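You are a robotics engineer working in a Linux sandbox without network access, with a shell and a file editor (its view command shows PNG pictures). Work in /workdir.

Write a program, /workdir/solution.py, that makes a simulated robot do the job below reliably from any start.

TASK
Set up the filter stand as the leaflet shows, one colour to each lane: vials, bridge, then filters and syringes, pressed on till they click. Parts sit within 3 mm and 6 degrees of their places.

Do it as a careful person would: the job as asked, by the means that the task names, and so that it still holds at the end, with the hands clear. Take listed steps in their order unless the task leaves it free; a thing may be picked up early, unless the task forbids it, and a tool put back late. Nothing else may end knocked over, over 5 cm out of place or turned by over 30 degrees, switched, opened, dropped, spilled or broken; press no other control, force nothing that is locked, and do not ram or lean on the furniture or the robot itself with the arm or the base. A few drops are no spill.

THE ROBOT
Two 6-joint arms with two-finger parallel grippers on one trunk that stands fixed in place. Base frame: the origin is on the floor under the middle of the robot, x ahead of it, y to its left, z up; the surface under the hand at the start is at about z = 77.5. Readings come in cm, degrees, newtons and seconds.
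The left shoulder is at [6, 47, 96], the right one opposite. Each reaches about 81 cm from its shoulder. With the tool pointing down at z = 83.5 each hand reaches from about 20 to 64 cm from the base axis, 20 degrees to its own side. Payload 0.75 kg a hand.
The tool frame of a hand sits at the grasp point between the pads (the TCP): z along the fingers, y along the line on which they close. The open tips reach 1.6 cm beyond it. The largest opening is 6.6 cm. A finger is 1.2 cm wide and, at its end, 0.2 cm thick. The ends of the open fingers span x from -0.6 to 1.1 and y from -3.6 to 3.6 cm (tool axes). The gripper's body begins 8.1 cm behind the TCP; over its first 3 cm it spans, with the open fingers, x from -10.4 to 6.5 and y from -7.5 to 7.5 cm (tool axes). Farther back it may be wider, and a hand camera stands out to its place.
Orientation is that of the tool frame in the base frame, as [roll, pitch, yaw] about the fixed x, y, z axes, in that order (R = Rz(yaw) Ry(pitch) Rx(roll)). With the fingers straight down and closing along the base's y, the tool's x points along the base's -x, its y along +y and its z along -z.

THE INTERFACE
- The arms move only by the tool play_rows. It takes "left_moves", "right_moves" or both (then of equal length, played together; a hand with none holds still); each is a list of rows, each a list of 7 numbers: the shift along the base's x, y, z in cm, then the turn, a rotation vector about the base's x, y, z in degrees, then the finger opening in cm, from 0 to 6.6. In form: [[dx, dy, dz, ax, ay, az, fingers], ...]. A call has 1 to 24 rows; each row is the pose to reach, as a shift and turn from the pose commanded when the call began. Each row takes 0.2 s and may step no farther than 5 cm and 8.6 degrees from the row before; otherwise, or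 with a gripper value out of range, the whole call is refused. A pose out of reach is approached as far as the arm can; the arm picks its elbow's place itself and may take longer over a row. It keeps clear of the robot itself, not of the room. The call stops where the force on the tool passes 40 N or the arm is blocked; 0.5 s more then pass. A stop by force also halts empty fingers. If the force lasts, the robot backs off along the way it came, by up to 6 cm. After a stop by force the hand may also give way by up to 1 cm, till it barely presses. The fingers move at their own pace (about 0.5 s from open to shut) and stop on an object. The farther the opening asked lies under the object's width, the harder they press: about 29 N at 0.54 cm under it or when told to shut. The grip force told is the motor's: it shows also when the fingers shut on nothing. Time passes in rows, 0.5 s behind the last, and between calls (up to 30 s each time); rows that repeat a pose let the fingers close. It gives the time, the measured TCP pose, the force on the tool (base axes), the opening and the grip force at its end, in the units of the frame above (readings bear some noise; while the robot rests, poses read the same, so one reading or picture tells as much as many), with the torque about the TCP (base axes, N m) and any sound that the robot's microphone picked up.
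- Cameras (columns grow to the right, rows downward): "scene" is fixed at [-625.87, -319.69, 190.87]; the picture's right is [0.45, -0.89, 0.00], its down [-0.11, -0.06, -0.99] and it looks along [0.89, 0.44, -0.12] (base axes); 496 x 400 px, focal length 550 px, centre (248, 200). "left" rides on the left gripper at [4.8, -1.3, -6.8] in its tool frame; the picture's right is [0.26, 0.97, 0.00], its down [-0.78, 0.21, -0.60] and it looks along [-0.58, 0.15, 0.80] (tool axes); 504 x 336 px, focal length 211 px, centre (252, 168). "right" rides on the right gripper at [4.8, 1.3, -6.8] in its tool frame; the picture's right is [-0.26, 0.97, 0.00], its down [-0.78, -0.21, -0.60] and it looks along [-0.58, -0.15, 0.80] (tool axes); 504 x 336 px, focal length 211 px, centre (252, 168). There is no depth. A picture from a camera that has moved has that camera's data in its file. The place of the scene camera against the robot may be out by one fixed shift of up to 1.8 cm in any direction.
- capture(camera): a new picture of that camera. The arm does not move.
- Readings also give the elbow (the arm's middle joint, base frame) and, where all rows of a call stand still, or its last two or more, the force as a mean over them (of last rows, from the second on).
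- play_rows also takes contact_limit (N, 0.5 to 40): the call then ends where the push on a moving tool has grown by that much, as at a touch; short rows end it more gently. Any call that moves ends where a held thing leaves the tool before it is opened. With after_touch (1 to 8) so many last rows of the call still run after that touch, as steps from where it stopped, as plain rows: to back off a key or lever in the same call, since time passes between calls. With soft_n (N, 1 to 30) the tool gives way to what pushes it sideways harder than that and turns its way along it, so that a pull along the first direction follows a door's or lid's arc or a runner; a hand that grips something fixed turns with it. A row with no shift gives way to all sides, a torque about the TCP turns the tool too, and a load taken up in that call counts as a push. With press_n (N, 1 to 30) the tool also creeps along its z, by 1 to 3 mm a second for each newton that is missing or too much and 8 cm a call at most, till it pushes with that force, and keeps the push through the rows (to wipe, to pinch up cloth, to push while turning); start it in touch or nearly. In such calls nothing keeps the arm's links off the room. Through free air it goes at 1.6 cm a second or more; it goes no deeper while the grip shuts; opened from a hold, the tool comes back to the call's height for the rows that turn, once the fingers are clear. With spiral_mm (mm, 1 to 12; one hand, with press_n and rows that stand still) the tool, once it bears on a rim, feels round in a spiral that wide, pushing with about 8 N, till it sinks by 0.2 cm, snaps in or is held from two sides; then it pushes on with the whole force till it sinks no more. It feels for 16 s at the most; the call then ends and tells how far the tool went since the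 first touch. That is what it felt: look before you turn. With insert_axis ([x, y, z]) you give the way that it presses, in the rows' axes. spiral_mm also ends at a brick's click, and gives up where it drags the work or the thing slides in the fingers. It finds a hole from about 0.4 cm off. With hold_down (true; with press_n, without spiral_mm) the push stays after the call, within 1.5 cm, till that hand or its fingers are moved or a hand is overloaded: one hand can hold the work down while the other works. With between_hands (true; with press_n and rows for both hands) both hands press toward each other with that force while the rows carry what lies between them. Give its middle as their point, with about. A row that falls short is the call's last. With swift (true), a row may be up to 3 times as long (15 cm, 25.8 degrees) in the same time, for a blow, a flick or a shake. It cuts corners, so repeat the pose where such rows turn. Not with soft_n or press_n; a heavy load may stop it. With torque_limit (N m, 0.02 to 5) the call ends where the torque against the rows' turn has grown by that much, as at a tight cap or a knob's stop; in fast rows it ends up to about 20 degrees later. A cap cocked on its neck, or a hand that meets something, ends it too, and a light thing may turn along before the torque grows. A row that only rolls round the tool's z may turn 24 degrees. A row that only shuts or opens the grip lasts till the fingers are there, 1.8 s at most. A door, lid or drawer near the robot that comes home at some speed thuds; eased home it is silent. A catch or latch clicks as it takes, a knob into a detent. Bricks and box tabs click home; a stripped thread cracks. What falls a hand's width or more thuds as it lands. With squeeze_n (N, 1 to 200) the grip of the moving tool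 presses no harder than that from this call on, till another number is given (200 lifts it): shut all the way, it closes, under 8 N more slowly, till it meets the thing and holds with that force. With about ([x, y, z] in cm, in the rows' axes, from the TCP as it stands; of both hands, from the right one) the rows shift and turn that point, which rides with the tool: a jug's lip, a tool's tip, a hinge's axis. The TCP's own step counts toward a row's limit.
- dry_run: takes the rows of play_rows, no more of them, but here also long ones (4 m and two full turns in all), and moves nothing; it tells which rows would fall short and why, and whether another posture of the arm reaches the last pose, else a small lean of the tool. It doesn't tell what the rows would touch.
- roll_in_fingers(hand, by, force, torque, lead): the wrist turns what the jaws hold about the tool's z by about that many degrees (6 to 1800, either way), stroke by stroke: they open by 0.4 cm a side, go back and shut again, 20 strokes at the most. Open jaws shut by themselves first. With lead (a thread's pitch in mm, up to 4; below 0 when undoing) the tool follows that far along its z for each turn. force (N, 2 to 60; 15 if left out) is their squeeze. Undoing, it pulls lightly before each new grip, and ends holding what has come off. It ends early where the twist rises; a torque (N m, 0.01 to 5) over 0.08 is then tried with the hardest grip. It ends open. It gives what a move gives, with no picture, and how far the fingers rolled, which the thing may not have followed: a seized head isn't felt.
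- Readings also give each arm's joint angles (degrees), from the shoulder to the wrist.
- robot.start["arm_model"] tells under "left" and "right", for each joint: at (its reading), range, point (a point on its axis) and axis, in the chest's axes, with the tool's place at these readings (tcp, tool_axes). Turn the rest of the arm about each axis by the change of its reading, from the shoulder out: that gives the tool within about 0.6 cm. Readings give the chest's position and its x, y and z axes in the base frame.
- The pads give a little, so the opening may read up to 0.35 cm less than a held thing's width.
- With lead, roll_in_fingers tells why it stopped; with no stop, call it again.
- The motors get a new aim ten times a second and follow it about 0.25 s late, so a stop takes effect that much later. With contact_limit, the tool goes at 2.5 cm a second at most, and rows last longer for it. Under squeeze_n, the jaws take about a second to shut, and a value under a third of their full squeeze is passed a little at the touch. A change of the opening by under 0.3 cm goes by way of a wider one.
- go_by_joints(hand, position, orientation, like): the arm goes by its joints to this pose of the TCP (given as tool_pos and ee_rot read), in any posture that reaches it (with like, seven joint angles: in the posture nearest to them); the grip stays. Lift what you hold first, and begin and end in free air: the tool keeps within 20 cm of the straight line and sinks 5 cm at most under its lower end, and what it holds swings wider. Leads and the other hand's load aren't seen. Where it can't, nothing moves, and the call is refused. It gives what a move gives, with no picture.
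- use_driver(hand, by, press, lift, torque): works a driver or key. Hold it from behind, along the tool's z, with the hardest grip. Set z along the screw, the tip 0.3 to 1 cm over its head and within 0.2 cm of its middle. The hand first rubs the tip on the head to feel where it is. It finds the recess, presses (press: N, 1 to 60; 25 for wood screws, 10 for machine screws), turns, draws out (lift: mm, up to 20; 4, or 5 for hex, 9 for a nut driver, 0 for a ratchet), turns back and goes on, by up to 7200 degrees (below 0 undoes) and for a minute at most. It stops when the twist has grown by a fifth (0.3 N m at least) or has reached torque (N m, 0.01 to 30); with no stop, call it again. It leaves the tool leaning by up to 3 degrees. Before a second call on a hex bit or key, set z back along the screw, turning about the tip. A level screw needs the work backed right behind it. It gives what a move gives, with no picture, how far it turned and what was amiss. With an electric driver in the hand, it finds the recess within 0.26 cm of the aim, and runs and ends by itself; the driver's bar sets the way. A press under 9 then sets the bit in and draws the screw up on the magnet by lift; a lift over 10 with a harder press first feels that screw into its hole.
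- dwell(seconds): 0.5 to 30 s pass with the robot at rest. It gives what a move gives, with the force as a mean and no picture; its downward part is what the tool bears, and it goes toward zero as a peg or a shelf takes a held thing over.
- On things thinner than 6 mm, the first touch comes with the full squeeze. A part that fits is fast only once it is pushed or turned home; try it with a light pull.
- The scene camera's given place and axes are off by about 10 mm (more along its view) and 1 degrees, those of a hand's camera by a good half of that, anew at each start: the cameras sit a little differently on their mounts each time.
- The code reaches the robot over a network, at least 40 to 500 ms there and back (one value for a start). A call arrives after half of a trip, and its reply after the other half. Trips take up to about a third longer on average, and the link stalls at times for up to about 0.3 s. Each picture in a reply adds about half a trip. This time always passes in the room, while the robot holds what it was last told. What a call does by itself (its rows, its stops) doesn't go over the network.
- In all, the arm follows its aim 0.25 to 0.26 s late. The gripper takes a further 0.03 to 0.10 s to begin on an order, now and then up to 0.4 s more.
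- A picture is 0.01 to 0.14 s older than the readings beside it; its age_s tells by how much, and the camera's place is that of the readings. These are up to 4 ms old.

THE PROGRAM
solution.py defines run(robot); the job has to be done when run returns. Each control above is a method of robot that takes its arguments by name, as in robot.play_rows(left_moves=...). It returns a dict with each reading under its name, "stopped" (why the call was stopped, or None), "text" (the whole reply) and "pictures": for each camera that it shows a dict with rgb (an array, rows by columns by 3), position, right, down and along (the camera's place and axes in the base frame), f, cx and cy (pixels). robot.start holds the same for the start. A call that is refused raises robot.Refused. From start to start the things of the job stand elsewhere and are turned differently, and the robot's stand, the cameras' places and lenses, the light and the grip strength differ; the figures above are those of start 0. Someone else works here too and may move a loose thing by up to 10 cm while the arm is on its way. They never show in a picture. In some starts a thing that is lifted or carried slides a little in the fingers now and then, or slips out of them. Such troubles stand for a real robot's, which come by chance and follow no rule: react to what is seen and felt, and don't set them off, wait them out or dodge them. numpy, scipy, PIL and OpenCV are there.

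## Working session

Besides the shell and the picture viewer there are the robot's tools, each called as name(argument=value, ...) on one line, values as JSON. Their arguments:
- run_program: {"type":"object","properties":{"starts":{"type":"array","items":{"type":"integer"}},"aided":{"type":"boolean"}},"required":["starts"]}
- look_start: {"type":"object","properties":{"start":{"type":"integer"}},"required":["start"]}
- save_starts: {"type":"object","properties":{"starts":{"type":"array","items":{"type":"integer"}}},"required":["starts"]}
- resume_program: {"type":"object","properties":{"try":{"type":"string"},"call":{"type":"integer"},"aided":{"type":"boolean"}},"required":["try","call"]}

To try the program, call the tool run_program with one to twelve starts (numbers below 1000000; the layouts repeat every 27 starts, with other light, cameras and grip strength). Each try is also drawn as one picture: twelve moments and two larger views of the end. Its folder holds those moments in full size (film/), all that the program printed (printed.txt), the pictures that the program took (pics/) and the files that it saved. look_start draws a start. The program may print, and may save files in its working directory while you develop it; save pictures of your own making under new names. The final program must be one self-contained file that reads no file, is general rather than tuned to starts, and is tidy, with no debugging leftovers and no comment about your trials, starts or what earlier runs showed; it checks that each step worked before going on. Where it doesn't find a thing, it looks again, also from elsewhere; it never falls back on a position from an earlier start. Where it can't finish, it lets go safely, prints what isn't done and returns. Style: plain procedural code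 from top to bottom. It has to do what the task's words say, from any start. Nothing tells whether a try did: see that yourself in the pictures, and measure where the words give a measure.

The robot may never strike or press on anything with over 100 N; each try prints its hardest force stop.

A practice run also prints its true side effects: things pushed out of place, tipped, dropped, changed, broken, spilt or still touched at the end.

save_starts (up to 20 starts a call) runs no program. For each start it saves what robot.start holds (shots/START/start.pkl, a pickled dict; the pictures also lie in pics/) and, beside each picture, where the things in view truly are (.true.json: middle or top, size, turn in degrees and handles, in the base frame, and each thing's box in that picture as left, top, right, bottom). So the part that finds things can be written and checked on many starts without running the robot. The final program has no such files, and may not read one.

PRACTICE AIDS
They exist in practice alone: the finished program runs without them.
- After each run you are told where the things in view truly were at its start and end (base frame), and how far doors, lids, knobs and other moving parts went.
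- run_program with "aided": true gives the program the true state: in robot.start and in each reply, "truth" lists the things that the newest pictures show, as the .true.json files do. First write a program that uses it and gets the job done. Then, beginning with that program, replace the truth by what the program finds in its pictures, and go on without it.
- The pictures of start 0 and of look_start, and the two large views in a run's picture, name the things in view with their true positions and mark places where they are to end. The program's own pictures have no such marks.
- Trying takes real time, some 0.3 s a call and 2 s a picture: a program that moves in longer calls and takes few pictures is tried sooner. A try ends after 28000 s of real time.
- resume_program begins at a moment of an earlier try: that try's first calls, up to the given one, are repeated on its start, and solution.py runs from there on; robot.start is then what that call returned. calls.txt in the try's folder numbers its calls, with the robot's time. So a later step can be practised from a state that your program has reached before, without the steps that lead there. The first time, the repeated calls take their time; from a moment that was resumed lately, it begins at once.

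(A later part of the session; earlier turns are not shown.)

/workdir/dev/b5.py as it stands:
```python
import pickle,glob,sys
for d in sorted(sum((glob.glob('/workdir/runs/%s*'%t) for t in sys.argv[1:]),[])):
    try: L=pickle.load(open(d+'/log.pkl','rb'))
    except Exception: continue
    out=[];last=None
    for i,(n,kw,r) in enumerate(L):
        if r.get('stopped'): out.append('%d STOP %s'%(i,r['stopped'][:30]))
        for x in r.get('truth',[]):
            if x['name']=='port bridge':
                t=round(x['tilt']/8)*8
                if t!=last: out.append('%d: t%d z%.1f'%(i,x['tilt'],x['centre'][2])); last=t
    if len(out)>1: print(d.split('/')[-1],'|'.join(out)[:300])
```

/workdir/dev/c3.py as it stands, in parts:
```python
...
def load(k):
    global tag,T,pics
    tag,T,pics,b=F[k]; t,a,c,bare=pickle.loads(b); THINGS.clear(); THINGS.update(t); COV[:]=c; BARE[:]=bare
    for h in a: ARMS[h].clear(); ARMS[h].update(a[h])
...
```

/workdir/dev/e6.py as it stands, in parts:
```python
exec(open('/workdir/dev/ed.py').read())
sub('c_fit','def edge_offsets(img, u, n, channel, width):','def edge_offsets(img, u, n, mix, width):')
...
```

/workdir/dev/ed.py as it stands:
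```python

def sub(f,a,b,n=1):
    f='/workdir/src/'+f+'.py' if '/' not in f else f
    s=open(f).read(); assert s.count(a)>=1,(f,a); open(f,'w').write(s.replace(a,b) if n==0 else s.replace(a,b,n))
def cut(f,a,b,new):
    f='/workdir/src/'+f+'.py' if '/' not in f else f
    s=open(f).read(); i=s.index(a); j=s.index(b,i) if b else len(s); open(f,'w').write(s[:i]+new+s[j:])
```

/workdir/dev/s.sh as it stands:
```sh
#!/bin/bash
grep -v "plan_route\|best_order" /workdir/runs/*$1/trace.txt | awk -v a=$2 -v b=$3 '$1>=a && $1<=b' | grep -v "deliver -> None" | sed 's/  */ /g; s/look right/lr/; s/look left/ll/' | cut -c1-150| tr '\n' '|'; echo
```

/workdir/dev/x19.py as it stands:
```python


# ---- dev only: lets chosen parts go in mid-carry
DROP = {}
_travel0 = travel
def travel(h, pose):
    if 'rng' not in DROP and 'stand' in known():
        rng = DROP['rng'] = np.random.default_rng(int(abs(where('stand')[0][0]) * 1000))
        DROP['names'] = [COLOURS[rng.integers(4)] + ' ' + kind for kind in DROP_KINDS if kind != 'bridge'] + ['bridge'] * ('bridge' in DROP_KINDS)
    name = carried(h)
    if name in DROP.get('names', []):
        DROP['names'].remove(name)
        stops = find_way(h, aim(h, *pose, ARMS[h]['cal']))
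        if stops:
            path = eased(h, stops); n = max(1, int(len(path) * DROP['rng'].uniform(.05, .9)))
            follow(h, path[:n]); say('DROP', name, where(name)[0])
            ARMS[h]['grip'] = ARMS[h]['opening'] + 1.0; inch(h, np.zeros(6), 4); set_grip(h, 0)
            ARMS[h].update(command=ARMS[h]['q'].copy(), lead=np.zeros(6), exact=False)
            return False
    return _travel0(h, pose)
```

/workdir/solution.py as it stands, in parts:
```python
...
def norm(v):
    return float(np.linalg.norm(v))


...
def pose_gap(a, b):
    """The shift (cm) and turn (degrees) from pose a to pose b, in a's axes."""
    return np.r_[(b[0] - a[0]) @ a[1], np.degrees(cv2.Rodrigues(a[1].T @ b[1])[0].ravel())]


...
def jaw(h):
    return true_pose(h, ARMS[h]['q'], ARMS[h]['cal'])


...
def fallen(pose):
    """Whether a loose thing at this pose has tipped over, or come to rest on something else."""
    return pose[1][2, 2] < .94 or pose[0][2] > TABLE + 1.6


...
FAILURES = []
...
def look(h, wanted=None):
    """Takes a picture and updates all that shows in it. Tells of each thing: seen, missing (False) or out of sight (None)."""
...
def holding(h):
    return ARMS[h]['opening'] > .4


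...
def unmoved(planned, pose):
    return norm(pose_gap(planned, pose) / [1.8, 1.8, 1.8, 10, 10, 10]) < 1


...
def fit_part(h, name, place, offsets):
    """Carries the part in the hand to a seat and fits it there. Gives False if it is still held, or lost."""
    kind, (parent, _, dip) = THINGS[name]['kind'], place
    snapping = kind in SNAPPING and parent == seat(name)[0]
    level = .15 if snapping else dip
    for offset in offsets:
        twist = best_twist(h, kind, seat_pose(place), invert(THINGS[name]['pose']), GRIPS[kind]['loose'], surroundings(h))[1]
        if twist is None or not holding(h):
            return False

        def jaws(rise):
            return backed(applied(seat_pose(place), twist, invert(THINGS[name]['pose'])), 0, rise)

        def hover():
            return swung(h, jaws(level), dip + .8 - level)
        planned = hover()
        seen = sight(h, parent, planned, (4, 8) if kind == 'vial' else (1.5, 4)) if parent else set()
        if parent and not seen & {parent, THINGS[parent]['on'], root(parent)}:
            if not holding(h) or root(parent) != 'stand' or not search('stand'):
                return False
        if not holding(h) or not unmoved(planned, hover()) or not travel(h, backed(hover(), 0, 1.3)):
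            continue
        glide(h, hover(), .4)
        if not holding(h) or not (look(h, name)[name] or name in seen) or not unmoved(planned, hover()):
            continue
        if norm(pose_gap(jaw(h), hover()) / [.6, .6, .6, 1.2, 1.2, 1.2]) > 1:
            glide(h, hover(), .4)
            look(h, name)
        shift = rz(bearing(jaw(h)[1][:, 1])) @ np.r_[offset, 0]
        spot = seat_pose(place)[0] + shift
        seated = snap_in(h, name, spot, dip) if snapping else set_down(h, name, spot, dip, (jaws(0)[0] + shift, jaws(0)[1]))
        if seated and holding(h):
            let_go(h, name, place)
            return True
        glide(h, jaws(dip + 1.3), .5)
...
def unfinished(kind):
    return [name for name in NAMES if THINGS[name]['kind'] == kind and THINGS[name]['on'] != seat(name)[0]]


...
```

View /workdir/view/a.png

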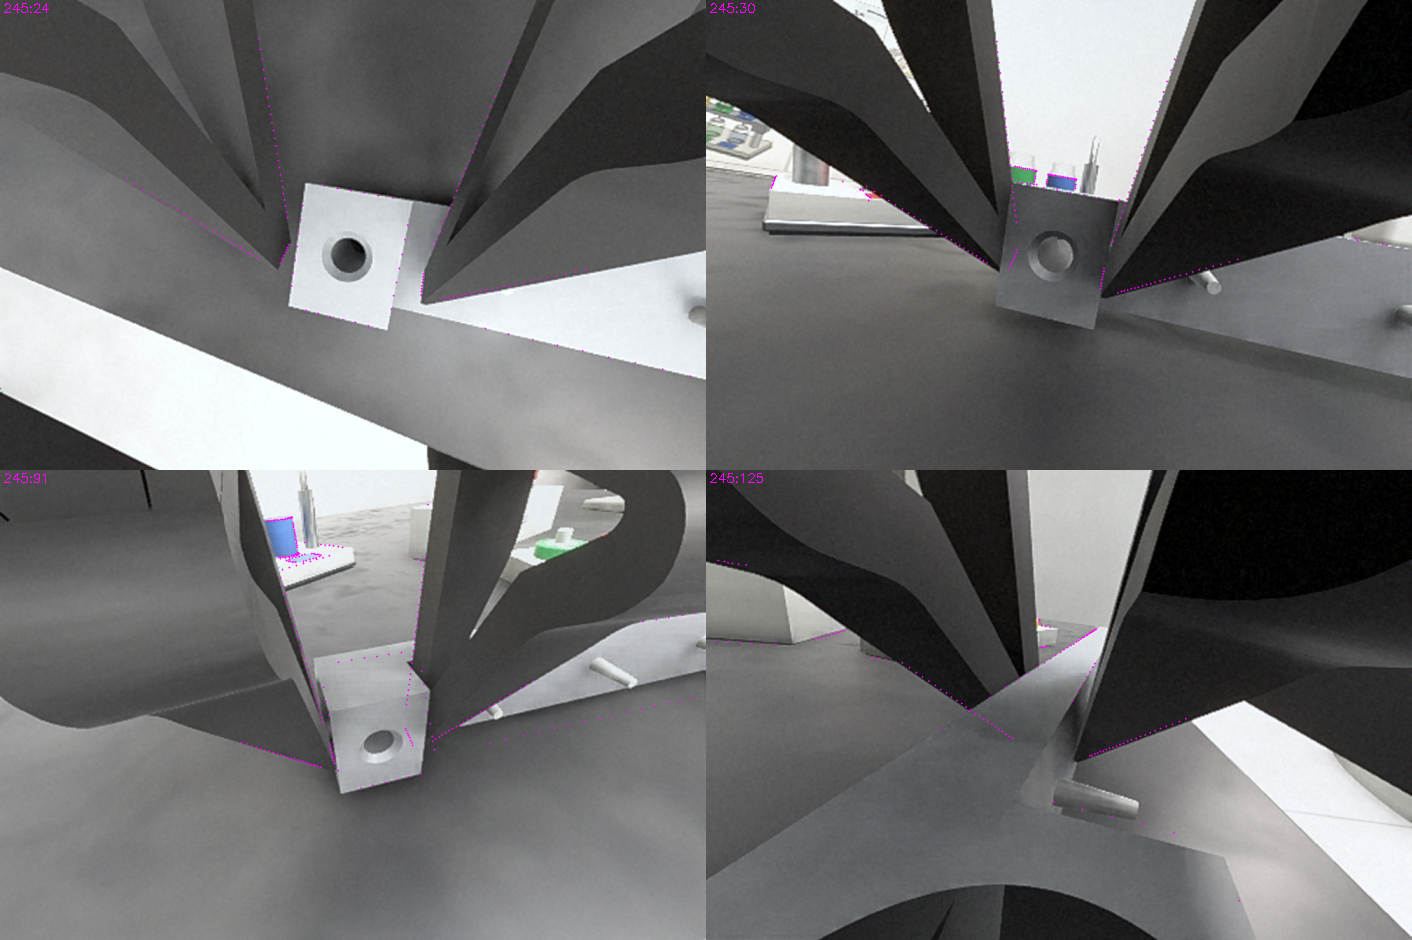

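```bash
cd /workdir && python3 - <<'E'
exec(open('/workdir/dev/ed.py').read())
sub('g_job','''        if not holding(h) or not (look(h, name)[name] or name in seen) or not unmoved(planned, hover()):
            continue
        if norm(pose_gap(jaw(h), hover()) / [.6, .6, .6, 1.2, 1.2, 1.2]) > 1:
''','''        if not holding(h) or not (shaded or look(h, name)[name] or name in seen) or not unmoved(planned, hover()):
            continue
        if not shaded and norm(pose_gap(jaw(h), hover()) / [.6, .6, .6, 1.2, 1.2, 1.2]) > 1:
''')
sub('g_job','''    level = .15 if snapping else dip
''','''    shaded = kind == 'bridge' and parent is None and fallen(place[1])
    level = .15 if snapping else dip
''')
E
cat > dev/x20.py <<'E'


# ---- dev only: stops after the bridge
_deliver0 = deliver
def deliver(name):
    _deliver0(name)
    if not unfinished('bridge'): FAILURES.extend([('stand', None, None)] * 2)
E
(cat src/*.py; echo "DROP_KINDS = ('bridge',)"; cat dev/x19.py dev/x20.py dev/tail.py) > solution.py
```

```text
(no output)
```

run_program(starts=[162,170,173,243,245,247,251,252,253,256,257,258], aided=true)

```text
start 162: the program ran to its end; ended at 367 s after 214 calls; force stops 0; side effects: none; picture: runs/046_start162/film.png
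truly, at the start (base frame, cm): filter stand middle [59.4, 15.6, 82.5], turned 9.0 degrees; port bridge middle [27.5, 21.3, 79.3], turned 100.0 degrees; collecting vial middle [28.6, 42.9, 80.3], turned 114.0 degrees; collecting vial middle [36.0, 28.6, 80.3], turned -139.0 degrees; collecting vial middle [50.9, 30.3, 80.3], turned -89.0 degrees; collecting vial middle [31.6, 52.0, 80.3], turned -123.0 degrees; sample syringe middle [51.0, -6.5, 84.4], turned -112.0 degrees; monitor middle [49.4, -41.6, 95.5], turned -102.0 degrees; filter block middle [33.6, -7.1, 78.5], turned -69.0 degrees; syringe block middle [50.0, -8.9, 79.9], turned -112.0 degrees; vial tray middle [44.0, 52.0, 78.1], turned -90.0 degrees
truly, at the end (base frame, cm): filter stand middle [59.4, 15.6, 82.5], turned 9.0 degrees; port bridge middle [59.4, 15.6, 86.4], turned 9.0 degrees; collecting vial middle [52.0, 14.4, 81.0], turned -104.0 degrees; collecting vial middle [56.9, 15.2, 81.0], turned 50.0 degrees; collecting vial middle [61.9, 16.0, 81.0], turned 14.0 degrees; collecting vial middle [66.8, 16.8, 81.0], turned -37.0 degrees; disc filter middle [32.7, -4.7, 79.9], turned -69.0 degrees; sample syringe middle [47.1, -16.1, 84.4], turned -112.0 degrees; disc filter middle [36.3, -14.4, 79.9], turned -69.0 degrees; sample syringe middle [49.1, -11.3, 84.4], turned -112.0 degrees; sample syringe middle [52.9, -1.6, 84.4], turned -112.0 degrees; disc filter middle [34.5, -9.5, 79.9], turned -69.0 degrees; sample syringe middle [51.0, -6.5, 84.4], turned -112.0 degrees; monitor middle [49.4, -41.6, 95.5], turned -102.0 degrees; filter block middle [33.6, -7.1, 78.5], turned -69.0 degrees
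Not fitted: red filter, yellow filter, green filter, blue filter, red syringe, yellow syringe, green syringe, blue syringe
calls 215 cpu 23 heard []

start 170: the program ran to its end; ended at 452 s after 270 calls; force stops 0; side effects: none; picture: runs/046_start170/film.png
truly, at the start (base frame, cm): filter stand middle [50.7, -8.7, 82.5], turned -94.0 degrees; port bridge middle [28.9, -12.5, 79.3], turned 108.0 degrees; collecting vial middle [34.1, 11.0, 80.3], turned -168.0 degrees; collecting vial middle [27.1, 6.0, 80.3], turned 54.0 degrees; collecting vial middle [59.7, 10.2, 80.3], turned 177.0 degrees; disc filter middle [42.4, -38.5, 79.9], turned -101.0 degrees; sample syringe middle [61.3, -47.6, 84.4], turned -74.0 degrees; disc filter middle [40.4, -48.7, 79.9], turned -101.0 degrees; sample syringe middle [59.8, -42.6, 84.4], turned -74.0 degrees; disc filter middle [43.5, -33.4, 79.9], turned -101.0 degrees; sample syringe middle [56.9, -32.6, 84.4], turned -74.0 degrees; disc filter middle [41.4, -43.6, 79.9], turned -101.0 degrees; sample syringe middle [58.4, -37.6, 84.4], turned -74.0 degrees; filter block middle [41.9, -41.1, 78.5], turned -101.0 degrees; vial tray middle [44.0, 17.0, 78.1], turned -90.0 degrees; syringe block middle [59.1, -40.1, 79.9], turned -74.0 degrees
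truly, at the end (base frame, cm): filter stand middle [50.7, -8.7, 82.5], turned -94.0 degrees; port bridge middle [50.6, -8.8, 86.4], turned -94.0 degrees; collecting vial middle [51.2, -1.3, 81.0], turned 173.0 degrees; collecting vial middle [50.9, -6.3, 81.0], turned 26.0 degrees; collecting vial middle [50.4, -11.2, 81.0], turned 137.0 degrees; collecting vial middle [50.1, -16.2, 81.0], turned 150.0 degrees; disc filter middle [42.4, -38.5, 79.9], turned -101.0 degrees; disc filter middle [40.4, -48.7, 79.9], turned -101.0 degrees; disc filter middle [41.4, -43.6, 79.9], turned -101.0 degrees; filter block middle [41.9, -41.1, 78.5], turned -101.0 degrees; vial tray middle [44.0, 17.0, 78.1], turned -90.0 degrees
Not fitted: red filter, yellow filter, green filter, blue filter, red syringe, yellow syringe, green syringe, blue syringe
calls 271 cpu 53 heard []

start 173: the program ran to its end; ended at 460 s after 248 calls; force stops 0; side effects: none; picture: runs/046_start173/film.png
truly, at the start (base frame, cm): filter stand middle [55.3, -6.9, 82.5], turned -10.0 degrees; port bridge middle [31.9, -11.6, 79.3], turned 71.0 degrees; collecting vial middle [50.8, 7.7, 80.3], turned -132.0 degrees; collecting vial middle [61.2, 29.7, 80.3], turned -40.0 degrees; collecting vial middle [36.3, 18.7, 80.3], turned 20.0 degrees; collecting vial middle [45.2, 10.7, 80.3], turned -150.0 degrees; disc filter middle [46.0, -27.1, 79.9], turned -89.0 degrees; sample syringe middle [60.3, -38.2, 84.4], turned -110.0 degrees; disc filter middle [46.2, -37.5, 79.9], turned -89.0 degrees; sample syringe middle [62.0, -33.3, 84.4], turned -110.0 degrees; disc filter middle [45.9, -21.9, 79.9], turned -89.0 degrees; sample syringe middle [65.5, -23.5, 84.4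], turned -110.0 degrees; disc filter middle [46.1, -32.3, 79.9], turned -89.0 degrees; sample syringe middle [63.8, -28.4, 84.4], turned -110.0 degrees; filter block middle [46.0, -29.7, 78.5], turned -89.0 degrees; vial tray middle [49.0, 27.0, 78.1], turned -90.0 degrees
truly, at the end (base frame, cm): filter stand middle [55.3, -6.9, 82.5], turned -10.0 degrees; port bridge middle [55.3, -6.9, 86.4], turned -10.0 degrees; collecting vial middle [47.9, -5.6, 81.0], turned -85.0 degrees; collecting vial middle [52.7, -6.5, 81.0], turned -23.0 degrees; collecting vial middle [57.7, -7.4, 81.0], turned 14.0 degrees; collecting vial middle [62.6, -8.3, 81.0], turned 178.0 degrees; disc filter middle [46.0, -27.1, 79.9], turned -89.0 degrees; disc filter middle [46.2, -37.5, 79.9], turned -89.0 degrees; disc filter middle [45.9, -21.9, 79.9], turned -89.0 degrees; sample syringe middle [65.5, -23.5, 84.4], turned -110.0 degrees; filter block middle [46.1, -29.7, 78.5], turned -89.0 degrees; vial tray middle [49.0, 27.0, 78.1], turned -90.0 degrees
Not fitted: red filter, yellow filter, green filter, blue filter, red syringe, yellow syringe, green syringe, blue syringe
calls 249 cpu 125 heard []

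start 243: the program ran to its end; ended at 798 s after 392 calls; force stops 0; side effects: none; picture: runs/046_start243/film.png
truly, at the start (base frame, cm): filter stand middle [59.4, 15.6, 82.5], turned 9.0 degrees; port bridge middle [27.5, 21.3, 79.3], turned 100.0 degrees; collecting vial middle [28.6, 42.9, 80.3], turned 114.0 degrees; collecting vial middle [36.0, 28.6, 80.3], turned -139.0 degrees; collecting vial middle [50.9, 30.3, 80.3], turned -89.0 degrees; collecting vial middle [31.6, 52.0, 80.3], turned -123.0 degrees; disc filter middle [32.7, -4.7, 79.9], turned -69.0 degrees; sample syringe middle [47.1, -16.1, 84.4], turned -112.0 degrees; disc filter middle [36.3, -14.4, 79.9], turned -69.0 degrees; sample syringe middle [49.1, -11.3, 84.4], turned -112.0 degrees; disc filter middle [30.9, 0.2, 79.9], turned -69.0 degrees; sample syringe middle [52.9, -1.6, 84.4], turned -112.0 degrees; disc filter middle [34.5, -9.5, 79.9], turned -69.0 degrees; sample syringe middle [51.0, -6.5, 84.4], turned -112.0 degrees; filter block middle [33.6, -7.1, 78.5], turned -69.0 degrees; syringe block middle [50.0, -8.9, 79.9], turned -112.0 degrees
truly, at the end (base frame, cm): filter stand middle [59.4, 15.6, 82.5], turned 9.0 degrees; port bridge middle [38.8, 33.0, 79.1], turned 159.0 degrees; collecting vial middle [52.0, 14.3, 81.0], turned -105.0 degrees; collecting vial middle [56.9, 13.7, 81.0], turned 44.0 degrees; collecting vial middle [61.9, 16.0, 81.0], turned 13.0 degrees; collecting vial middle [66.8, 16.7, 81.0], turned -37.0 degrees; sample syringe middle [47.1, -16.1, 84.4], turned -112.0 degrees; disc filter middle [36.3, -14.4, 79.9], turned -69.0 degrees; sample syringe middle [49.1, -11.3, 84.4], turned -112.0 degrees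; sample syringe middle [52.9, -1.6, 84.4], turned -112.0 degrees; disc filter middle [34.5, -9.5, 79.9], turned -69.0 degrees; sample syringe middle [51.0, -6.5, 84.4], turned -112.0 degrees; monitor middle [49.4, -41.6, 95.5], turned -102.0 degrees; filter block middle [33.6, -7.1, 78.5], turned -69.0 degrees; vial tray middle [44.0, 52.0, 78.1], turned -90.0 degrees
Not fitted: yellow vial, bridge, red filter, yellow filter, green filter, blue filter, red syringe, yellow syringe, green syringe, blue syringe
calls 393 cpu 229 heard []

start 245: the program ran to its end; ended at 485 s after 245 calls; force stops 0; side effects: none; picture: runs/046_start245/film.png
truly, at the start (base frame, cm): filter stand middle [57.7, 2.1, 82.5], turned -68.0 degrees; port bridge middle [34.5, 16.3, 79.3], turned 90.0 degrees; collecting vial middle [45.2, 12.2, 80.3], turned 6.0 degrees; collecting vial middle [46.9, 40.3, 80.3], turned -107.0 degrees; collecting vial middle [65.5, 31.7, 80.3], turned 91.0 degrees; collecting vial middle [64.9, 19.7, 80.3], turned 113.0 degrees; disc filter middle [41.0, -26.7, 79.9], turned -108.0 degrees; sample syringe middle [59.4, -36.5, 84.4], turned -73.0 degrees; disc filter middle [37.7, -36.5, 79.9], turned -108.0 degrees; sample syringe middle [57.9, -31.5, 84.4], turned -73.0 degrees; disc filter middle [42.6, -21.7, 79.9], turned -108.0 degrees; sample syringe middle [54.9, -21.6, 84.4], turned -73.0 degrees; disc filter middle [39.4, -31.6, 79.9], turned -108.0 degrees; sample syringe middle [56.4, -26.5, 84.4], turned -73.0 degrees; filter block middle [40.2, -29.1, 78.5], turned -108.0 degrees; vial tray middle [49.0, 27.0, 78.1], turned -90.0 degrees
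truly, at the end (base frame, cm): filter stand middle [57.7, 2.1, 82.5], turned -68.0 degrees; port bridge middle [57.8, 2.1, 86.4], turned -68.0 degrees; collecting vial middle [58.7, -0.2, 81.0], turned 19.0 degrees; collecting vial middle [60.5, -4.8, 81.0], turned 150.0 degrees; disc filter middle [41.0, -26.7, 79.9], turned -108.0 degrees; disc filter middle [37.7, -36.5, 79.9], turned -108.0 degrees; disc filter middle [42.6, -21.7, 79.9], turned -108.0 degrees; sample syringe middle [54.9, -21.6, 84.4], turned -73.0 degrees; disc filter middle [39.4, -31.6, 79.9], turned -108.0 degrees; filter block middle [40.2, -29.1, 78.5], turned -108.0 degrees; vial tray middle [49.0, 27.0, 78.1], turned -90.0 degrees
Not fitted: red filter, yellow filter, green filter, blue filter, red syringe, yellow syringe, green syringe, blue syringe
calls 246 cpu 126 heard []

start 247: the program ran to its end; ended at 470 s after 235 calls; force stops 0; side effects: none; picture: runs/046_start247/film.png
truly, at the start (base frame, cm): filter stand middle [51.0, 7.9, 82.5], turned 101.0 degrees; port bridge middle [37.7, -0.4, 79.3], turned 92.0 degrees; collecting vial middle [62.5, 33.8, 80.3], turned 161.0 degrees; collecting vial middle [35.6, 19.5, 80.3], turned 23.0 degrees; collecting vial middle [66.5, 20.9, 80.3], turned -91.0 degrees; collecting vial middle [69.6, 35.4, 80.3], turned -106.0 degrees; disc filter middle [45.5, -23.6, 79.9], turned -79.0 degrees; sample syringe middle [64.2, -36.2, 84.4], turned -72.0 degrees; disc filter middle [47.4, -33.8, 79.9], turned -79.0 degrees; sample syringe middle [62.6, -31.2, 84.4], turned -72.0 degrees; disc filter middle [44.5, -18.5, 79.9], turned -79.0 degrees; sample syringe middle [59.4, -21.4, 84.4], turned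 -72.0 degrees; disc filter middle [46.5, -28.7, 79.9], turned -79.0 degrees; sample syringe middle [61.0, -26.3, 84.4], turned -72.0 degrees; filter block middle [46.0, -26.1, 78.5], turned -79.0 degrees; vial tray middle [54.0, 32.0, 78.1], turned -90.0 degrees
truly, at the end (base frame, cm): filter stand middle [51.0, 7.9, 82.5], turned 101.0 degrees; port bridge middle [51.0, 7.9, 86.4], turned 101.0 degrees; collecting vial middle [52.4, 0.5, 81.0], turned 43.0 degrees; collecting vial middle [51.4, 5.4, 81.0], turned -112.0 degrees; collecting vial middle [50.5, 10.4, 81.0], turned -41.0 degrees; collecting vial middle [49.6, 15.3, 81.0], turned -25.0 degrees; disc filter middle [45.5, -23.6, 79.9], turned -79.0 degrees; disc filter middle [47.4, -33.8, 79.9], turned -79.0 degrees; sample syringe middle [62.6, -31.2, 84.4], turned -72.0 degrees; disc filter middle [44.5, -18.5, 79.9], turned -79.0 degrees; sample syringe middle [59.4, -21.4, 84.4], turned -72.0 degrees; disc filter middle [46.5, -28.7, 79.9], turned -79.0 degrees; sample syringe middle [61.0, -26.3, 84.4], turned -72.0 degrees; filter block middle [46.0, -26.1, 78.5], turned -79.0 degrees; vial tray middle [54.0, 32.0, 78.1], turned -90.0 degrees
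Not fitted: red filter, yellow filter, green filter, blue filter, red syringe, yellow syringe, green syringe, blue syringe
calls 236 cpu 115 heard []

start 251: the program ran to its end; ended at 502 s after 289 calls; force stops 0; side effects: none; picture: runs/046_start251/film.png
truly, at the start (base frame, cm): filter stand middle [50.7, -8.7, 82.5], turned -94.0 degrees; port bridge middle [28.9, -12.5, 79.3], turned 108.0 degrees; collecting vial middle [34.1, 11.0, 80.3], turned -168.0 degrees; collecting vial middle [27.1, 6.1, 80.3], turned 54.0 degrees; collecting vial middle [44.7, 13.3, 80.7], turned 164.0 degrees; collecting vial middle [59.7, 10.2, 80.3], turned 177.0 degrees; disc filter middle [42.5, -38.5, 79.9], turned -101.0 degrees; sample syringe middle [61.3, -47.6, 84.4], turned -74.0 degrees; disc filter middle [40.4, -48.7, 79.9], turned -101.0 degrees; sample syringe middle [59.8, -42.6, 84.4], turned -74.0 degrees; disc filter middle [43.5, -33.4, 79.9], turned -101.0 degrees; sample syringe middle [56.9, -32.6, 84.4], turned -74.0 degrees; disc filter middle [41.4, -43.6, 79.9], turned -101.0 degrees; sample syringe middle [58.4, -37.6, 84.4], turned -74.0 degrees; vial tray middle [44.0, 17.0, 78.1], turned -90.0 degrees; filter block middle [41.9, -41.1, 78.5], turned -101.0 degrees
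truly, at the end (base frame, cm): filter stand middle [50.7, -8.7, 82.5], turned -94.0 degrees; port bridge middle [50.6, -8.8, 86.4], turned -94.0 degrees; collecting vial middle [50.0, -0.3, 80.9], turned -170.0 degrees; collecting vial middle [50.0, -5.0, 80.9], turned 34.0 degrees; collecting vial middle [50.5, -11.3, 81.0], turned 140.0 degrees; collecting vial middle [50.1, -16.2, 81.0], turned 149.0 degrees; disc filter middle [42.5, -38.5, 79.9], turned -101.0 degrees; disc filter middle [40.4, -48.7, 79.9], turned -101.0 degrees; disc filter middle [43.5, -33.4, 79.9], turned -101.0 degrees; disc filter middle [41.4, -43.6, 79.9], turned -101.0 degrees; filter block middle [41.9, -41.1, 78.5], turned -101.0 degrees; vial tray middle [44.0, 17.0, 78.1], turned -90.0 degrees
Not fitted: red filter, yellow filter, green filter, blue filter, red syringe, yellow syringe, green syringe, blue syringe
calls 290 cpu 97 heard []

start 252: the program ran to its end; ended at 490 s after 251 calls; force stops 0; side effects: none; picture: runs/046_start252/film.png
truly, at the start (base frame, cm): filter stand middle [47.9, 23.0, 82.5], turned -91.0 degrees; port bridge middle [31.9, 20.1, 79.3], turned 75.0 degrees; collecting vial middle [67.7, 24.9, 80.3], turned 155.0 degrees; collecting vial middle [57.3, 34.5, 80.3], turned 7.0 degrees; collecting vial middle [32.5, 53.7, 80.3], turned -85.0 degrees; collecting vial middle [33.7, 63.5, 80.3], turned -50.0 degrees; disc filter middle [32.9, -4.1, 79.9], turned -105.0 degrees; sample syringe middle [48.5, -12.2, 84.4], turned -94.0 degrees; disc filter middle [30.2, -14.2, 79.9], turned -105.0 degrees; sample syringe middle [48.9, -7.0, 84.4], turned -94.0 degrees; disc filter middle [34.2, 0.9, 79.9], turned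 -105.0 degrees; sample syringe middle [49.7, 3.4, 84.4], turned -94.0 degrees; disc filter middle [31.6, -9.2, 79.9], turned -105.0 degrees; sample syringe middle [49.3, -1.8, 84.4], turned -94.0 degrees; filter block middle [32.2, -6.7, 78.5], turned -105.0 degrees; syringe block middle [49.1, -4.4, 79.9], turned -94.0 degrees
truly, at the end (base frame, cm): filter stand middle [47.9, 23.0, 82.5], turned -91.0 degrees; port bridge middle [47.9, 23.0, 86.4], turned -91.0 degrees; collecting vial middle [48.0, 30.5, 81.0], turned -83.0 degrees; collecting vial middle [48.0, 25.5, 81.0], turned 70.0 degrees; collecting vial middle [47.9, 20.5, 81.0], turned 111.0 degrees; collecting vial middle [47.7, 15.5, 81.0], turned 85.0 degrees; disc filter middle [32.9, -4.1, 79.9], turned -105.0 degrees; sample syringe middle [48.5, -12.2, 84.4], turned -94.0 degrees; disc filter middle [30.2, -14.2, 79.9], turned -105.0 degrees; sample syringe middle [48.9, -7.0, 84.4], turned -94.0 degrees; disc filter middle [34.2, 0.8, 79.9], turned -92.0 degrees; sample syringe middle [49.7, 3.4, 84.4], turned -94.0 degrees; disc filter middle [31.6, -9.2, 79.9], turned -105.0 degrees; sample syringe middle [49.3, -1.8, 84.4], turned -94.0 degrees; monitor middle [49.4, -41.6, 95.5], turned -102.0 degrees; filter block middle [32.2, -6.7, 78.5], turned -105.0 degrees
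Not fitted: red filter, yellow filter, green filter, blue filter, red syringe, yellow syringe, green syringe, blue syringe
calls 252 cpu 79 heard []

start 253: the program ran to its end; ended at 338 s after 208 calls; force stops 0; side effects: none; picture: runs/046_start253/film.png
truly, at the start (base frame, cm): filter stand middle [45.9, 26.4, 82.5], turned -93.0 degrees; port bridge middle [32.2, 15.9, 79.3], turned 92.0 degrees; collecting vial middle [29.0, 54.8, 80.3], turned 176.0 degrees; collecting vial middle [58.3, 29.8, 80.3], turned -114.0 degrees; collecting vial middle [55.6, 44.9, 80.3], turned 108.0 degrees; collecting vial middle [49.2, 64.0, 80.3], turned 57.0 degrees; disc filter middle [41.8, -3.1, 79.9], turned -102.0 degrees; sample syringe middle [55.6, -16.1, 84.4], turned -79.0 degrees; disc filter middle [39.7, -13.3, 79.9], turned -102.0 degrees; disc filter middle [42.9, 2.0, 79.9], turned -102.0 degrees; disc filter middle [40.8, -8.2, 79.9], turned -102.0 degrees; monitor middle [49.4, -41.6, 95.5], turned -102.0 degrees; filter block middle [41.3, -5.7, 78.5], turned -102.0 degrees
truly, at the end (base frame, cm): filter stand middle [45.9, 26.4, 82.5], turned -93.0 degrees; port bridge middle [45.9, 26.5, 86.4], turned -93.0 degrees; disc filter middle [41.8, -3.1, 79.9], turned -102.0 degrees; sample syringe middle [55.6, -16.1, 84.4], turned -79.0 degrees; disc filter middle [39.7, -13.3, 79.9], turned -102.0 degrees; sample syringe middle [54.6, -11.0, 84.4], turned -79.0 degrees; disc filter middle [42.9, 2.0, 79.9], turned -102.0 degrees; sample syringe middle [52.7, -0.8, 84.4], turned -79.0 degrees; disc filter middle [40.8, -8.2, 79.9], turned -102.0 degrees; sample syringe middle [53.7, -5.9, 84.4], turned -79.0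 degrees; monitor middle [49.4, -41.6, 95.5], turned -102.0 degrees; vial tray middle [44.0, 52.0, 78.1], turned -90.0 degrees; filter block middle [41.3, -5.7, 78.5], turned -102.0 degrees
Not fitted: red filter, yellow filter, green filter, blue filter, red syringe, yellow syringe, green syringe, blue syringe
calls 209 cpu 24 heard []

start 256: the program ran to its end; ended at 318 s after 210 calls; force stops 0; side effects: none; picture: runs/046_start256/film.png
truly, at the start (base frame, cm): filter stand middle [51.4, 1.8, 82.5], turned 97.0 degrees; port bridge middle [38.2, -12.5, 79.3], turned 79.0 degrees; collecting vial middle [39.7, 12.9, 80.3], turned -41.0 degrees; collecting vial middle [49.6, 31.4, 80.3], turned 148.0 degrees; collecting vial middle [54.8, 18.6, 80.3], turned 82.0 degrees; collecting vial middle [63.2, 33.4, 80.7], turned 64.0 degrees; disc filter middle [49.1, -24.6, 79.9], turned -95.0 degrees; sample syringe middle [61.2, -31.5, 84.4], turned -120.0 degrees; disc filter middle [48.3, -34.9, 79.9], turned -95.0 degrees; sample syringe middle [63.8, -27.0, 84.4], turned -120.0 degrees; disc filter middle [49.6, -19.4, 79.9], turned -95.0 degrees; sample syringe middle [69.0, -18.0, 84.4], turned -120.0 degrees; disc filter middle [48.7, -29.7, 79.9], turned -95.0 degrees; sample syringe middle [66.4, -22.5, 84.4], turned -120.0 degrees; filter block middle [48.9, -27.2, 78.5], turned -95.0 degrees; syringe block middle [65.1, -24.7, 79.9], turned -120.0 degrees
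truly, at the end (base frame, cm): filter stand middle [51.4, 1.8, 82.5], turned 97.0 degrees; port bridge middle [51.5, 1.8, 86.4], turned 97.0 degrees; collecting vial middle [52.4, -5.7, 81.0], turned -5.0 degrees; collecting vial middle [51.8, -0.7, 81.0], turned -113.0 degrees; disc filter middle [49.1, -24.6, 79.9], turned -95.0 degrees; sample syringe middle [61.2, -31.5, 84.4], turned -120.0 degrees; disc filter middle [48.3, -34.9, 79.9], turned -95.0 degrees; sample syringe middle [63.8, -27.0, 84.4], turned -120.0 degrees; disc filter middle [49.6, -19.4, 79.9], turned -95.0 degrees; sample syringe middle [69.0, -18.0, 84.4], turned -120.0 degrees; sample syringe middle [66.4, -22.5, 84.4], turned -120.0 degrees; filter block middle [48.9, -27.2, 78.5], turned -95.0 degrees
Not fitted: red filter, yellow filter, green filter, blue filter, red syringe, yellow syringe, green syringe, blue syringe
calls 211 cpu 24 heard []

start 257: the program ran to its end; ended at 445 s after 224 calls; force stops 0; side effects: none; picture: runs/046_start257/film.png
truly, at the start (base frame, cm): filter stand middle [56.0, -0.3, 82.5], turned -82.0 degrees; port bridge middle [34.2, -3.1, 79.3], turned -110.0 degrees; collecting vial middle [40.0, 17.1, 80.3], turned -27.0 degrees; collecting vial middle [39.6, 34.7, 80.3], turned 49.0 degrees; collecting vial middle [46.3, 18.6, 80.3], turned 80.0 degrees; collecting vial middle [53.7, 40.3, 80.3], turned -23.0 degrees; disc filter middle [34.5, -26.7, 79.9], turned -107.0 degrees; sample syringe middle [54.5, -37.3, 84.4], turned -97.0 degrees; disc filter middle [31.5, -36.7, 79.9], turned -107.0 degrees; sample syringe middle [55.1, -32.1, 84.4], turned -97.0 degrees; disc filter middle [35.9, -21.7, 79.9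], turned -107.0 degrees; sample syringe middle [56.3, -21.8, 84.4], turned -97.0 degrees; disc filter middle [33.0, -31.7, 79.9], turned -107.0 degrees; sample syringe middle [55.7, -27.0, 84.4], turned -97.0 degrees; filter block middle [33.7, -29.2, 78.5], turned -107.0 degrees; syringe block middle [55.4, -29.6, 79.9], turned -97.0 degrees
truly, at the end (base frame, cm): filter stand middle [56.0, -0.3, 82.5], turned -82.0 degrees; port bridge middle [56.0, -0.3, 86.4], turned -82.0 degrees; collecting vial middle [54.9, 7.2, 81.0], turned -178.0 degrees; collecting vial middle [55.6, 2.2, 81.0], turned 130.0 degrees; collecting vial middle [56.4, -2.8, 81.0], turned -168.0 degrees; collecting vial middle [57.1, -7.7, 81.0], turned 34.0 degrees; disc filter middle [34.5, -26.7, 79.9], turned -107.0 degrees; sample syringe middle [54.5, -37.3, 84.4], turned -97.0 degrees; disc filter middle [31.5, -36.7, 79.9], turned -107.0 degrees; sample syringe middle [55.1, -32.1, 84.4], turned -97.0 degrees; disc filter middle [35.9, -21.7, 79.9], turned -107.0 degrees; sample syringe middle [56.3, -21.8, 84.4], turned -97.0 degrees; disc filter middle [33.0, -31.7, 79.9], turned -107.0 degrees; sample syringe middle [55.7, -27.0, 84.4], turned -97.0 degrees; filter block middle [33.7, -29.2, 78.5], turned -107.0 degrees; syringe block middle [55.4, -29.6, 79.9], turned -97.0 degrees
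Not fitted: red filter, yellow filter, green filter, blue filter, red syringe, yellow syringe, green syringe, blue syringe
calls 225 cpu 35 heard []

start 258: the program ran to its end; ended at 385 s after 220 calls; force stops 0; side effects: none; picture: runs/046_start258/film.png
truly, at the start (base frame, cm): filter stand middle [57.1, -2.7, 82.5], turned 70.0 degrees; port bridge middle [40.0, 3.0, 79.3], turned 77.0 degrees; collecting vial middle [54.1, 16.3, 80.3], turned 119.0 degrees; collecting vial middle [32.3, 26.0, 80.3], turned -14.0 degrees; collecting vial middle [31.2, 33.0, 80.3], turned 81.0 degrees; collecting vial middle [31.3, 14.1, 80.3], turned -179.0 degrees; disc filter middle [42.8, -27.6, 79.9], turned -95.0 degrees; sample syringe middle [60.1, -38.7, 84.4], turned -84.0 degrees; disc filter middle [41.8, -38.0, 79.9], turned -95.0 degrees; sample syringe middle [59.6, -33.5, 84.4], turned -84.0 degrees; disc filter middle [43.3, -22.4, 79.9], turned -95.0 degrees; sample syringe middle [58.5, -23.2, 84.4], turned -84.0 degrees; disc filter middle [42.3, -32.8, 79.9], turned -95.0 degrees; sample syringe middle [59.0, -28.4, 84.4], turned -84.0 degrees; filter block middle [42.5, -30.2, 78.5], turned -95.0 degrees; syringe block middle [59.3, -30.9, 79.9], turned -84.0 degrees
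truly, at the end (base frame, cm): filter stand middle [57.1, -2.7, 82.5], turned 70.0 degrees; port bridge middle [57.1, -2.8, 86.4], turned 70.0 degrees; collecting vial middle [54.5, -9.8, 81.0], turned 120.0 degrees; collecting vial middle [56.2, -5.1, 81.0], turned -108.0 degrees; collecting vial middle [58.0, -0.4, 81.0], turned -172.0 degrees; collecting vial middle [59.7, 4.4, 81.0], turned 127.0 degrees; disc filter middle [42.8, -27.6, 79.9], turned -95.0 degrees; disc filter middle [41.8, -38.0, 79.9], turned -95.0 degrees; disc filter middle [43.3, -22.4, 79.9], turned -95.0 degrees; sample syringe middle [58.5, -23.2, 84.4], turned -84.0 degrees; disc filter middle [42.3, -32.8, 79.9], turned -95.0 degrees; filter block middle [42.5, -30.2, 78.5], turned -95.0 degrees; vial tray middle [49.0, 27.0, 78.1], turned -90.0 degrees
Not fitted: red filter, yellow filter, green filter, blue filter, red syringe, yellow syringe, green syringe, blue syringe
calls 221 cpu 37 heard []
```

```bash
cd /workdir && python3 dev/b5.py 046 | cut -c1-170; cat > dev/d1.py <<'E'
import pickle,glob,sys
L=pickle.load(open(glob.glob('/workdir/runs/'+sys.argv[1]+'*')[0]+'/log.pkl','rb')); seen=set()
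for i,(n,kw,r) in enumerate(L):
    for x in r.get('truth',[]):
        if sys.argv[2] in x['name'] and x['tilt']>=int(sys.argv[3]):
            s='%s z%s t%d'%(x['centre'][:2],x['foot_top_z'],x['tilt'])
            if s not in seen: seen.add(s); print(i,s,end=' | ')
print()
E
python3 dev/d1.py 046_start251 vial 4; python3 dev/d1.py 046_start243 vial 4; dev/s.sh 046_start251 160 290 | sed 's/ sb//g; s/ fb//g; s/ [rygb][fs]!*//g' | cut -c1-2500;  dev/s.sh 046_start243 145 400 | sed 's/ sb//g; s/ fb//g; s/ [rygb][fs]!*\b//g; s/[0-9]* l[lr] [a-z ]* -> [a-z! ]*|//g' | cut -c1-3500
```

```text
046_start162 0: t0 z79.3|162: t14 z88.7|163: t0 z79.3
046_start170 0: t0 z79.3|176 STOP stopped in row 6 (right hand):|206: t6 z87.2|207: t0 z79.3|254: t9 z92.8|255: t1 z91.6
046_start173 0: t0 z79.3|159: t14 z94.3|160: t144 z79.2|190: t90 z81.2|209: t58 z92.1|210: t1 z81.3
046_start243 0: t0 z79.3|161: t14 z91.5|162: t146 z80.8|209: t135 z89.0|210: t93 z84.6|211: t91 z80.9
046_start245 0: t0 z79.3|152: t27 z91.1|153: t180 z79.3|184: t90 z94.3|185: t93 z80.6|191: t90 z79.1|206: t58 z91.2|207: t1 z80.9
046_start247 0: t0 z79.3|148 STOP stopped in row 10 (left hand):|148: t144 z79.2|180: t127 z97.2|181: t107 z88.0|182: t87 z84.7|199: t5 z97.6|200: t3 z80.9
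046_start251 0: t0 z79.3|175: t17 z92.4|177: t36 z80.6|223: t1 z80.9
046_start252 0: t0 z79.3|164: t6 z89.7|165: t180 z79.3|196: t121 z93.4|197: t92 z81.3|198: t91 z79.8|213: t28 z93.1|214: t3 z81.6
046_start253 0: t0 z79.3|157: t6 z90.0|158: t0 z79.3|192: t13 z92.3|193: t1 z91.3
046_start258 0: t0 z79.3|164 STOP stopped in row 8 (right hand):
122 [36.6, 8.2] z[83.2, 89.5] t11 | 142 [48.7, -5.2] z[87.2, 93.3] t7 | 181 [50.0, -5.0] z[78.0, 83.7] t55 | 192 [50.5, -11.5] z[78.1, 84.1] t5 | 220 [50.5, -11.5] z[78.1, 84.1] t4 | 223 [50.0, -0.3] z[77.7, 84.1] t55 | 
42 [62.4, 15.7] z[88.8, 94.8] t5 | 74 [49.2, 22.4] z[81.3, 88.0] t25 | 103 [50.2, 23.5] z[82.9, 89.2] t14 | 131 [62.9, 19.1] z[86.3, 92.4] t10 | 166 [56.9, 13.7] z[77.7, 84.3] t51 | 207 [56.9, 13.7] z[77.7, 84.3] t50 | 
162 set_down -> True|164 fit_part -> True|164 lr blue vial -> s bv|165 deliver bridge|165 plan right bridge at [ 28.55 -12.66 77.5 ] tilt 20 az -72|165 take right bridge|166 lr bridge -> s b|168 lr bridge -> b|170 lr bridge -> b|174 take -> True|174 fit_part right bridge|176 DROP bridge [ 45.84 -10.31 90.23]|178 travel FAILED right [ 53.11 -12.08 92.42]|180 lr stand -> s b!|181 fit_part -> False|181 put_away right bridge|181 lay_down right bridge -> None|183 put_away -> None|183 search bridge|185 ll bridge -> |187 ll bridge -> rv|189 ll bridge -> |191 ll bridge -> s rv yv! gv! bv|193 ll bridge -> s rv yv! gv! bv|195 ll bridge -> rv|197 ll bridge -> |199 lr bridge ->|201 lr bridge -> s rv yv! gv! bv|203 lr bridge -> s gv bv|205 lr bridge -> s rv yv! gv! bv|207 lr bridge -> s rv yv! gv! bv|209 lr bridge -> s rv yv! gv! bv|211 lr bridge -> s gv bv|212 search -> True|212 deliver bridge|212 plan right bridge at [47. -8.45 79.16] tilt 10 az -71|212 take right bridge|214 lr bridge -> s b gv! bv|216 lr bridge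 -> s b gv!|218 lr bridge -> s b bv|222 take -> True|222 fit_part right bridge|224 lr bridge -> s b rv! bv|226 lr bridge -> s b rv|227 set_down right bridge 0.0 -> True|230 fit_part -> True|230 lr bridge -> s b rv! gv bv|231 search yellow vial|232 lr yellow vial -> b gv bv|234 lr yellow vial -> s rv! yv! gv bv|236 lr yellow vial -> s b bv|238 lr yellow vial -> s b rv! yv! gv bv|240 lr yellow vial -> s rv! yv! gv bv|242 lr yellow vial -> s rv! yv! gv bv|244 lr yellow vial -> s gv bv|246 ll yellow vial -> |248 ll yellow vial -> rv!|250 ll yellow vial -> b|252 ll yellow vial -> s b rv! yv! gv bv|254 ll yellow vial -> s b rv! yv! gv bv|256 ll yellow vial -> rv!|258 ll yellow vial -> |260 lr yellow vial ->|262 lr yellow vial -> s bv|264 lr yellow vial -> s rv! yv gv bv|265 search -> True|265 deliver bridge|265 plan right bridge at [35.9 -6.03 77.5 ] tilt 20 az 80|265 take right bridge|266 lr bridge -> s b rv! yv!|268 lr bridge -> s b rv! yv!|270 lr bridge -> b|275 take -> True|275 fit_part right bridge|276 lr stand -> s b yv!|279 lr bridge -> s b|280 set_down right bridge 3.0|280 lower right bridge 0.35 -> True|285 set_down -> True|287 fit_part -> True|287 lr bridge -> s b|
146 set_down -> True|148 fit_part -> True|149 deliver bridge|149 plan left bridge at [27.08 21.38 77.48] tilt 28 az -80|149 take left bridge|160 take -> True|160 fit_part left bridge|161 DROP bridge [46.24 15.87 89.75]|163 travel FAILED left [58.31 18.7 92.34]|166 fit_part -> False|166 put_away left bridge|166 lay_down left bridge -> None|168 put_away -> None|168 search bridge|184 lr bridge ->|186 lr bridge ->|188 lr bridge ->|194 lr bridge ->|196 lr bridge ->|197 search -> True|197 deliver bridge|197 plan left bridge at [43.53 16.8 81.53] tilt 12 az 94|197 take left bridge|208 take -> True|208 fit_part left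 bridge|212 set_down left bridge 0.0 -> True|215 fit_part -> True|216 search yellow vial|232 lr yellow vial ->|234 lr yellow vial ->|236 lr yellow vial ->|242 lr yellow vial ->|244 lr yellow vial ->|258 travel FAILED right [ 40. -45. 108.]|258 travel FAILED right [ 44. -25. 110.]|262 lr yellow vial ->|263 search -> False|263 search yellow vial|279 lr yellow vial ->|281 lr yellow vial ->|283 lr yellow vial ->|289 lr yellow vial ->|291 lr yellow vial ->|305 travel FAILED right [ 40. -45. 108.]|305 travel FAILED right [ 44. -25. 110.]|309 lr yellow vial ->|310 search -> True|310 deliver yellow vial|311 plan left yellow vial at [37.84 33.08 78.84] tilt 36 az -20|311 take left yellow vial|317 search yellow vial|327 search -> True|327 take -> False|327 deliver yellow vial|327 plan left yellow vial at [37.83 33.09 78.84] tilt 29 az -20|327 take left yellow vial|333 search yellow vial|343 search -> True|343 take -> False|343 deliver yellow vial|343 plan left yellow vial at [37.82 33.09 78.85] tilt 37 az -19|343 take left yellow vial|349 search yellow vial|359 search -> True|359 take -> False|359 deliver yellow vial|359 plan left yellow vial at [37.82 33.09 78.85] tilt 27 az -19|359 take left yellow vial|365 search yellow vial|375 search -> True|375 take -> False|375 deliver yellow vial|375 plan left yellow vial at [37.81 33.09 78.85] tilt 17 az -19|375 take left yellow vial|381 search yellow vial|391 search -> True|391 take -> False|
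```

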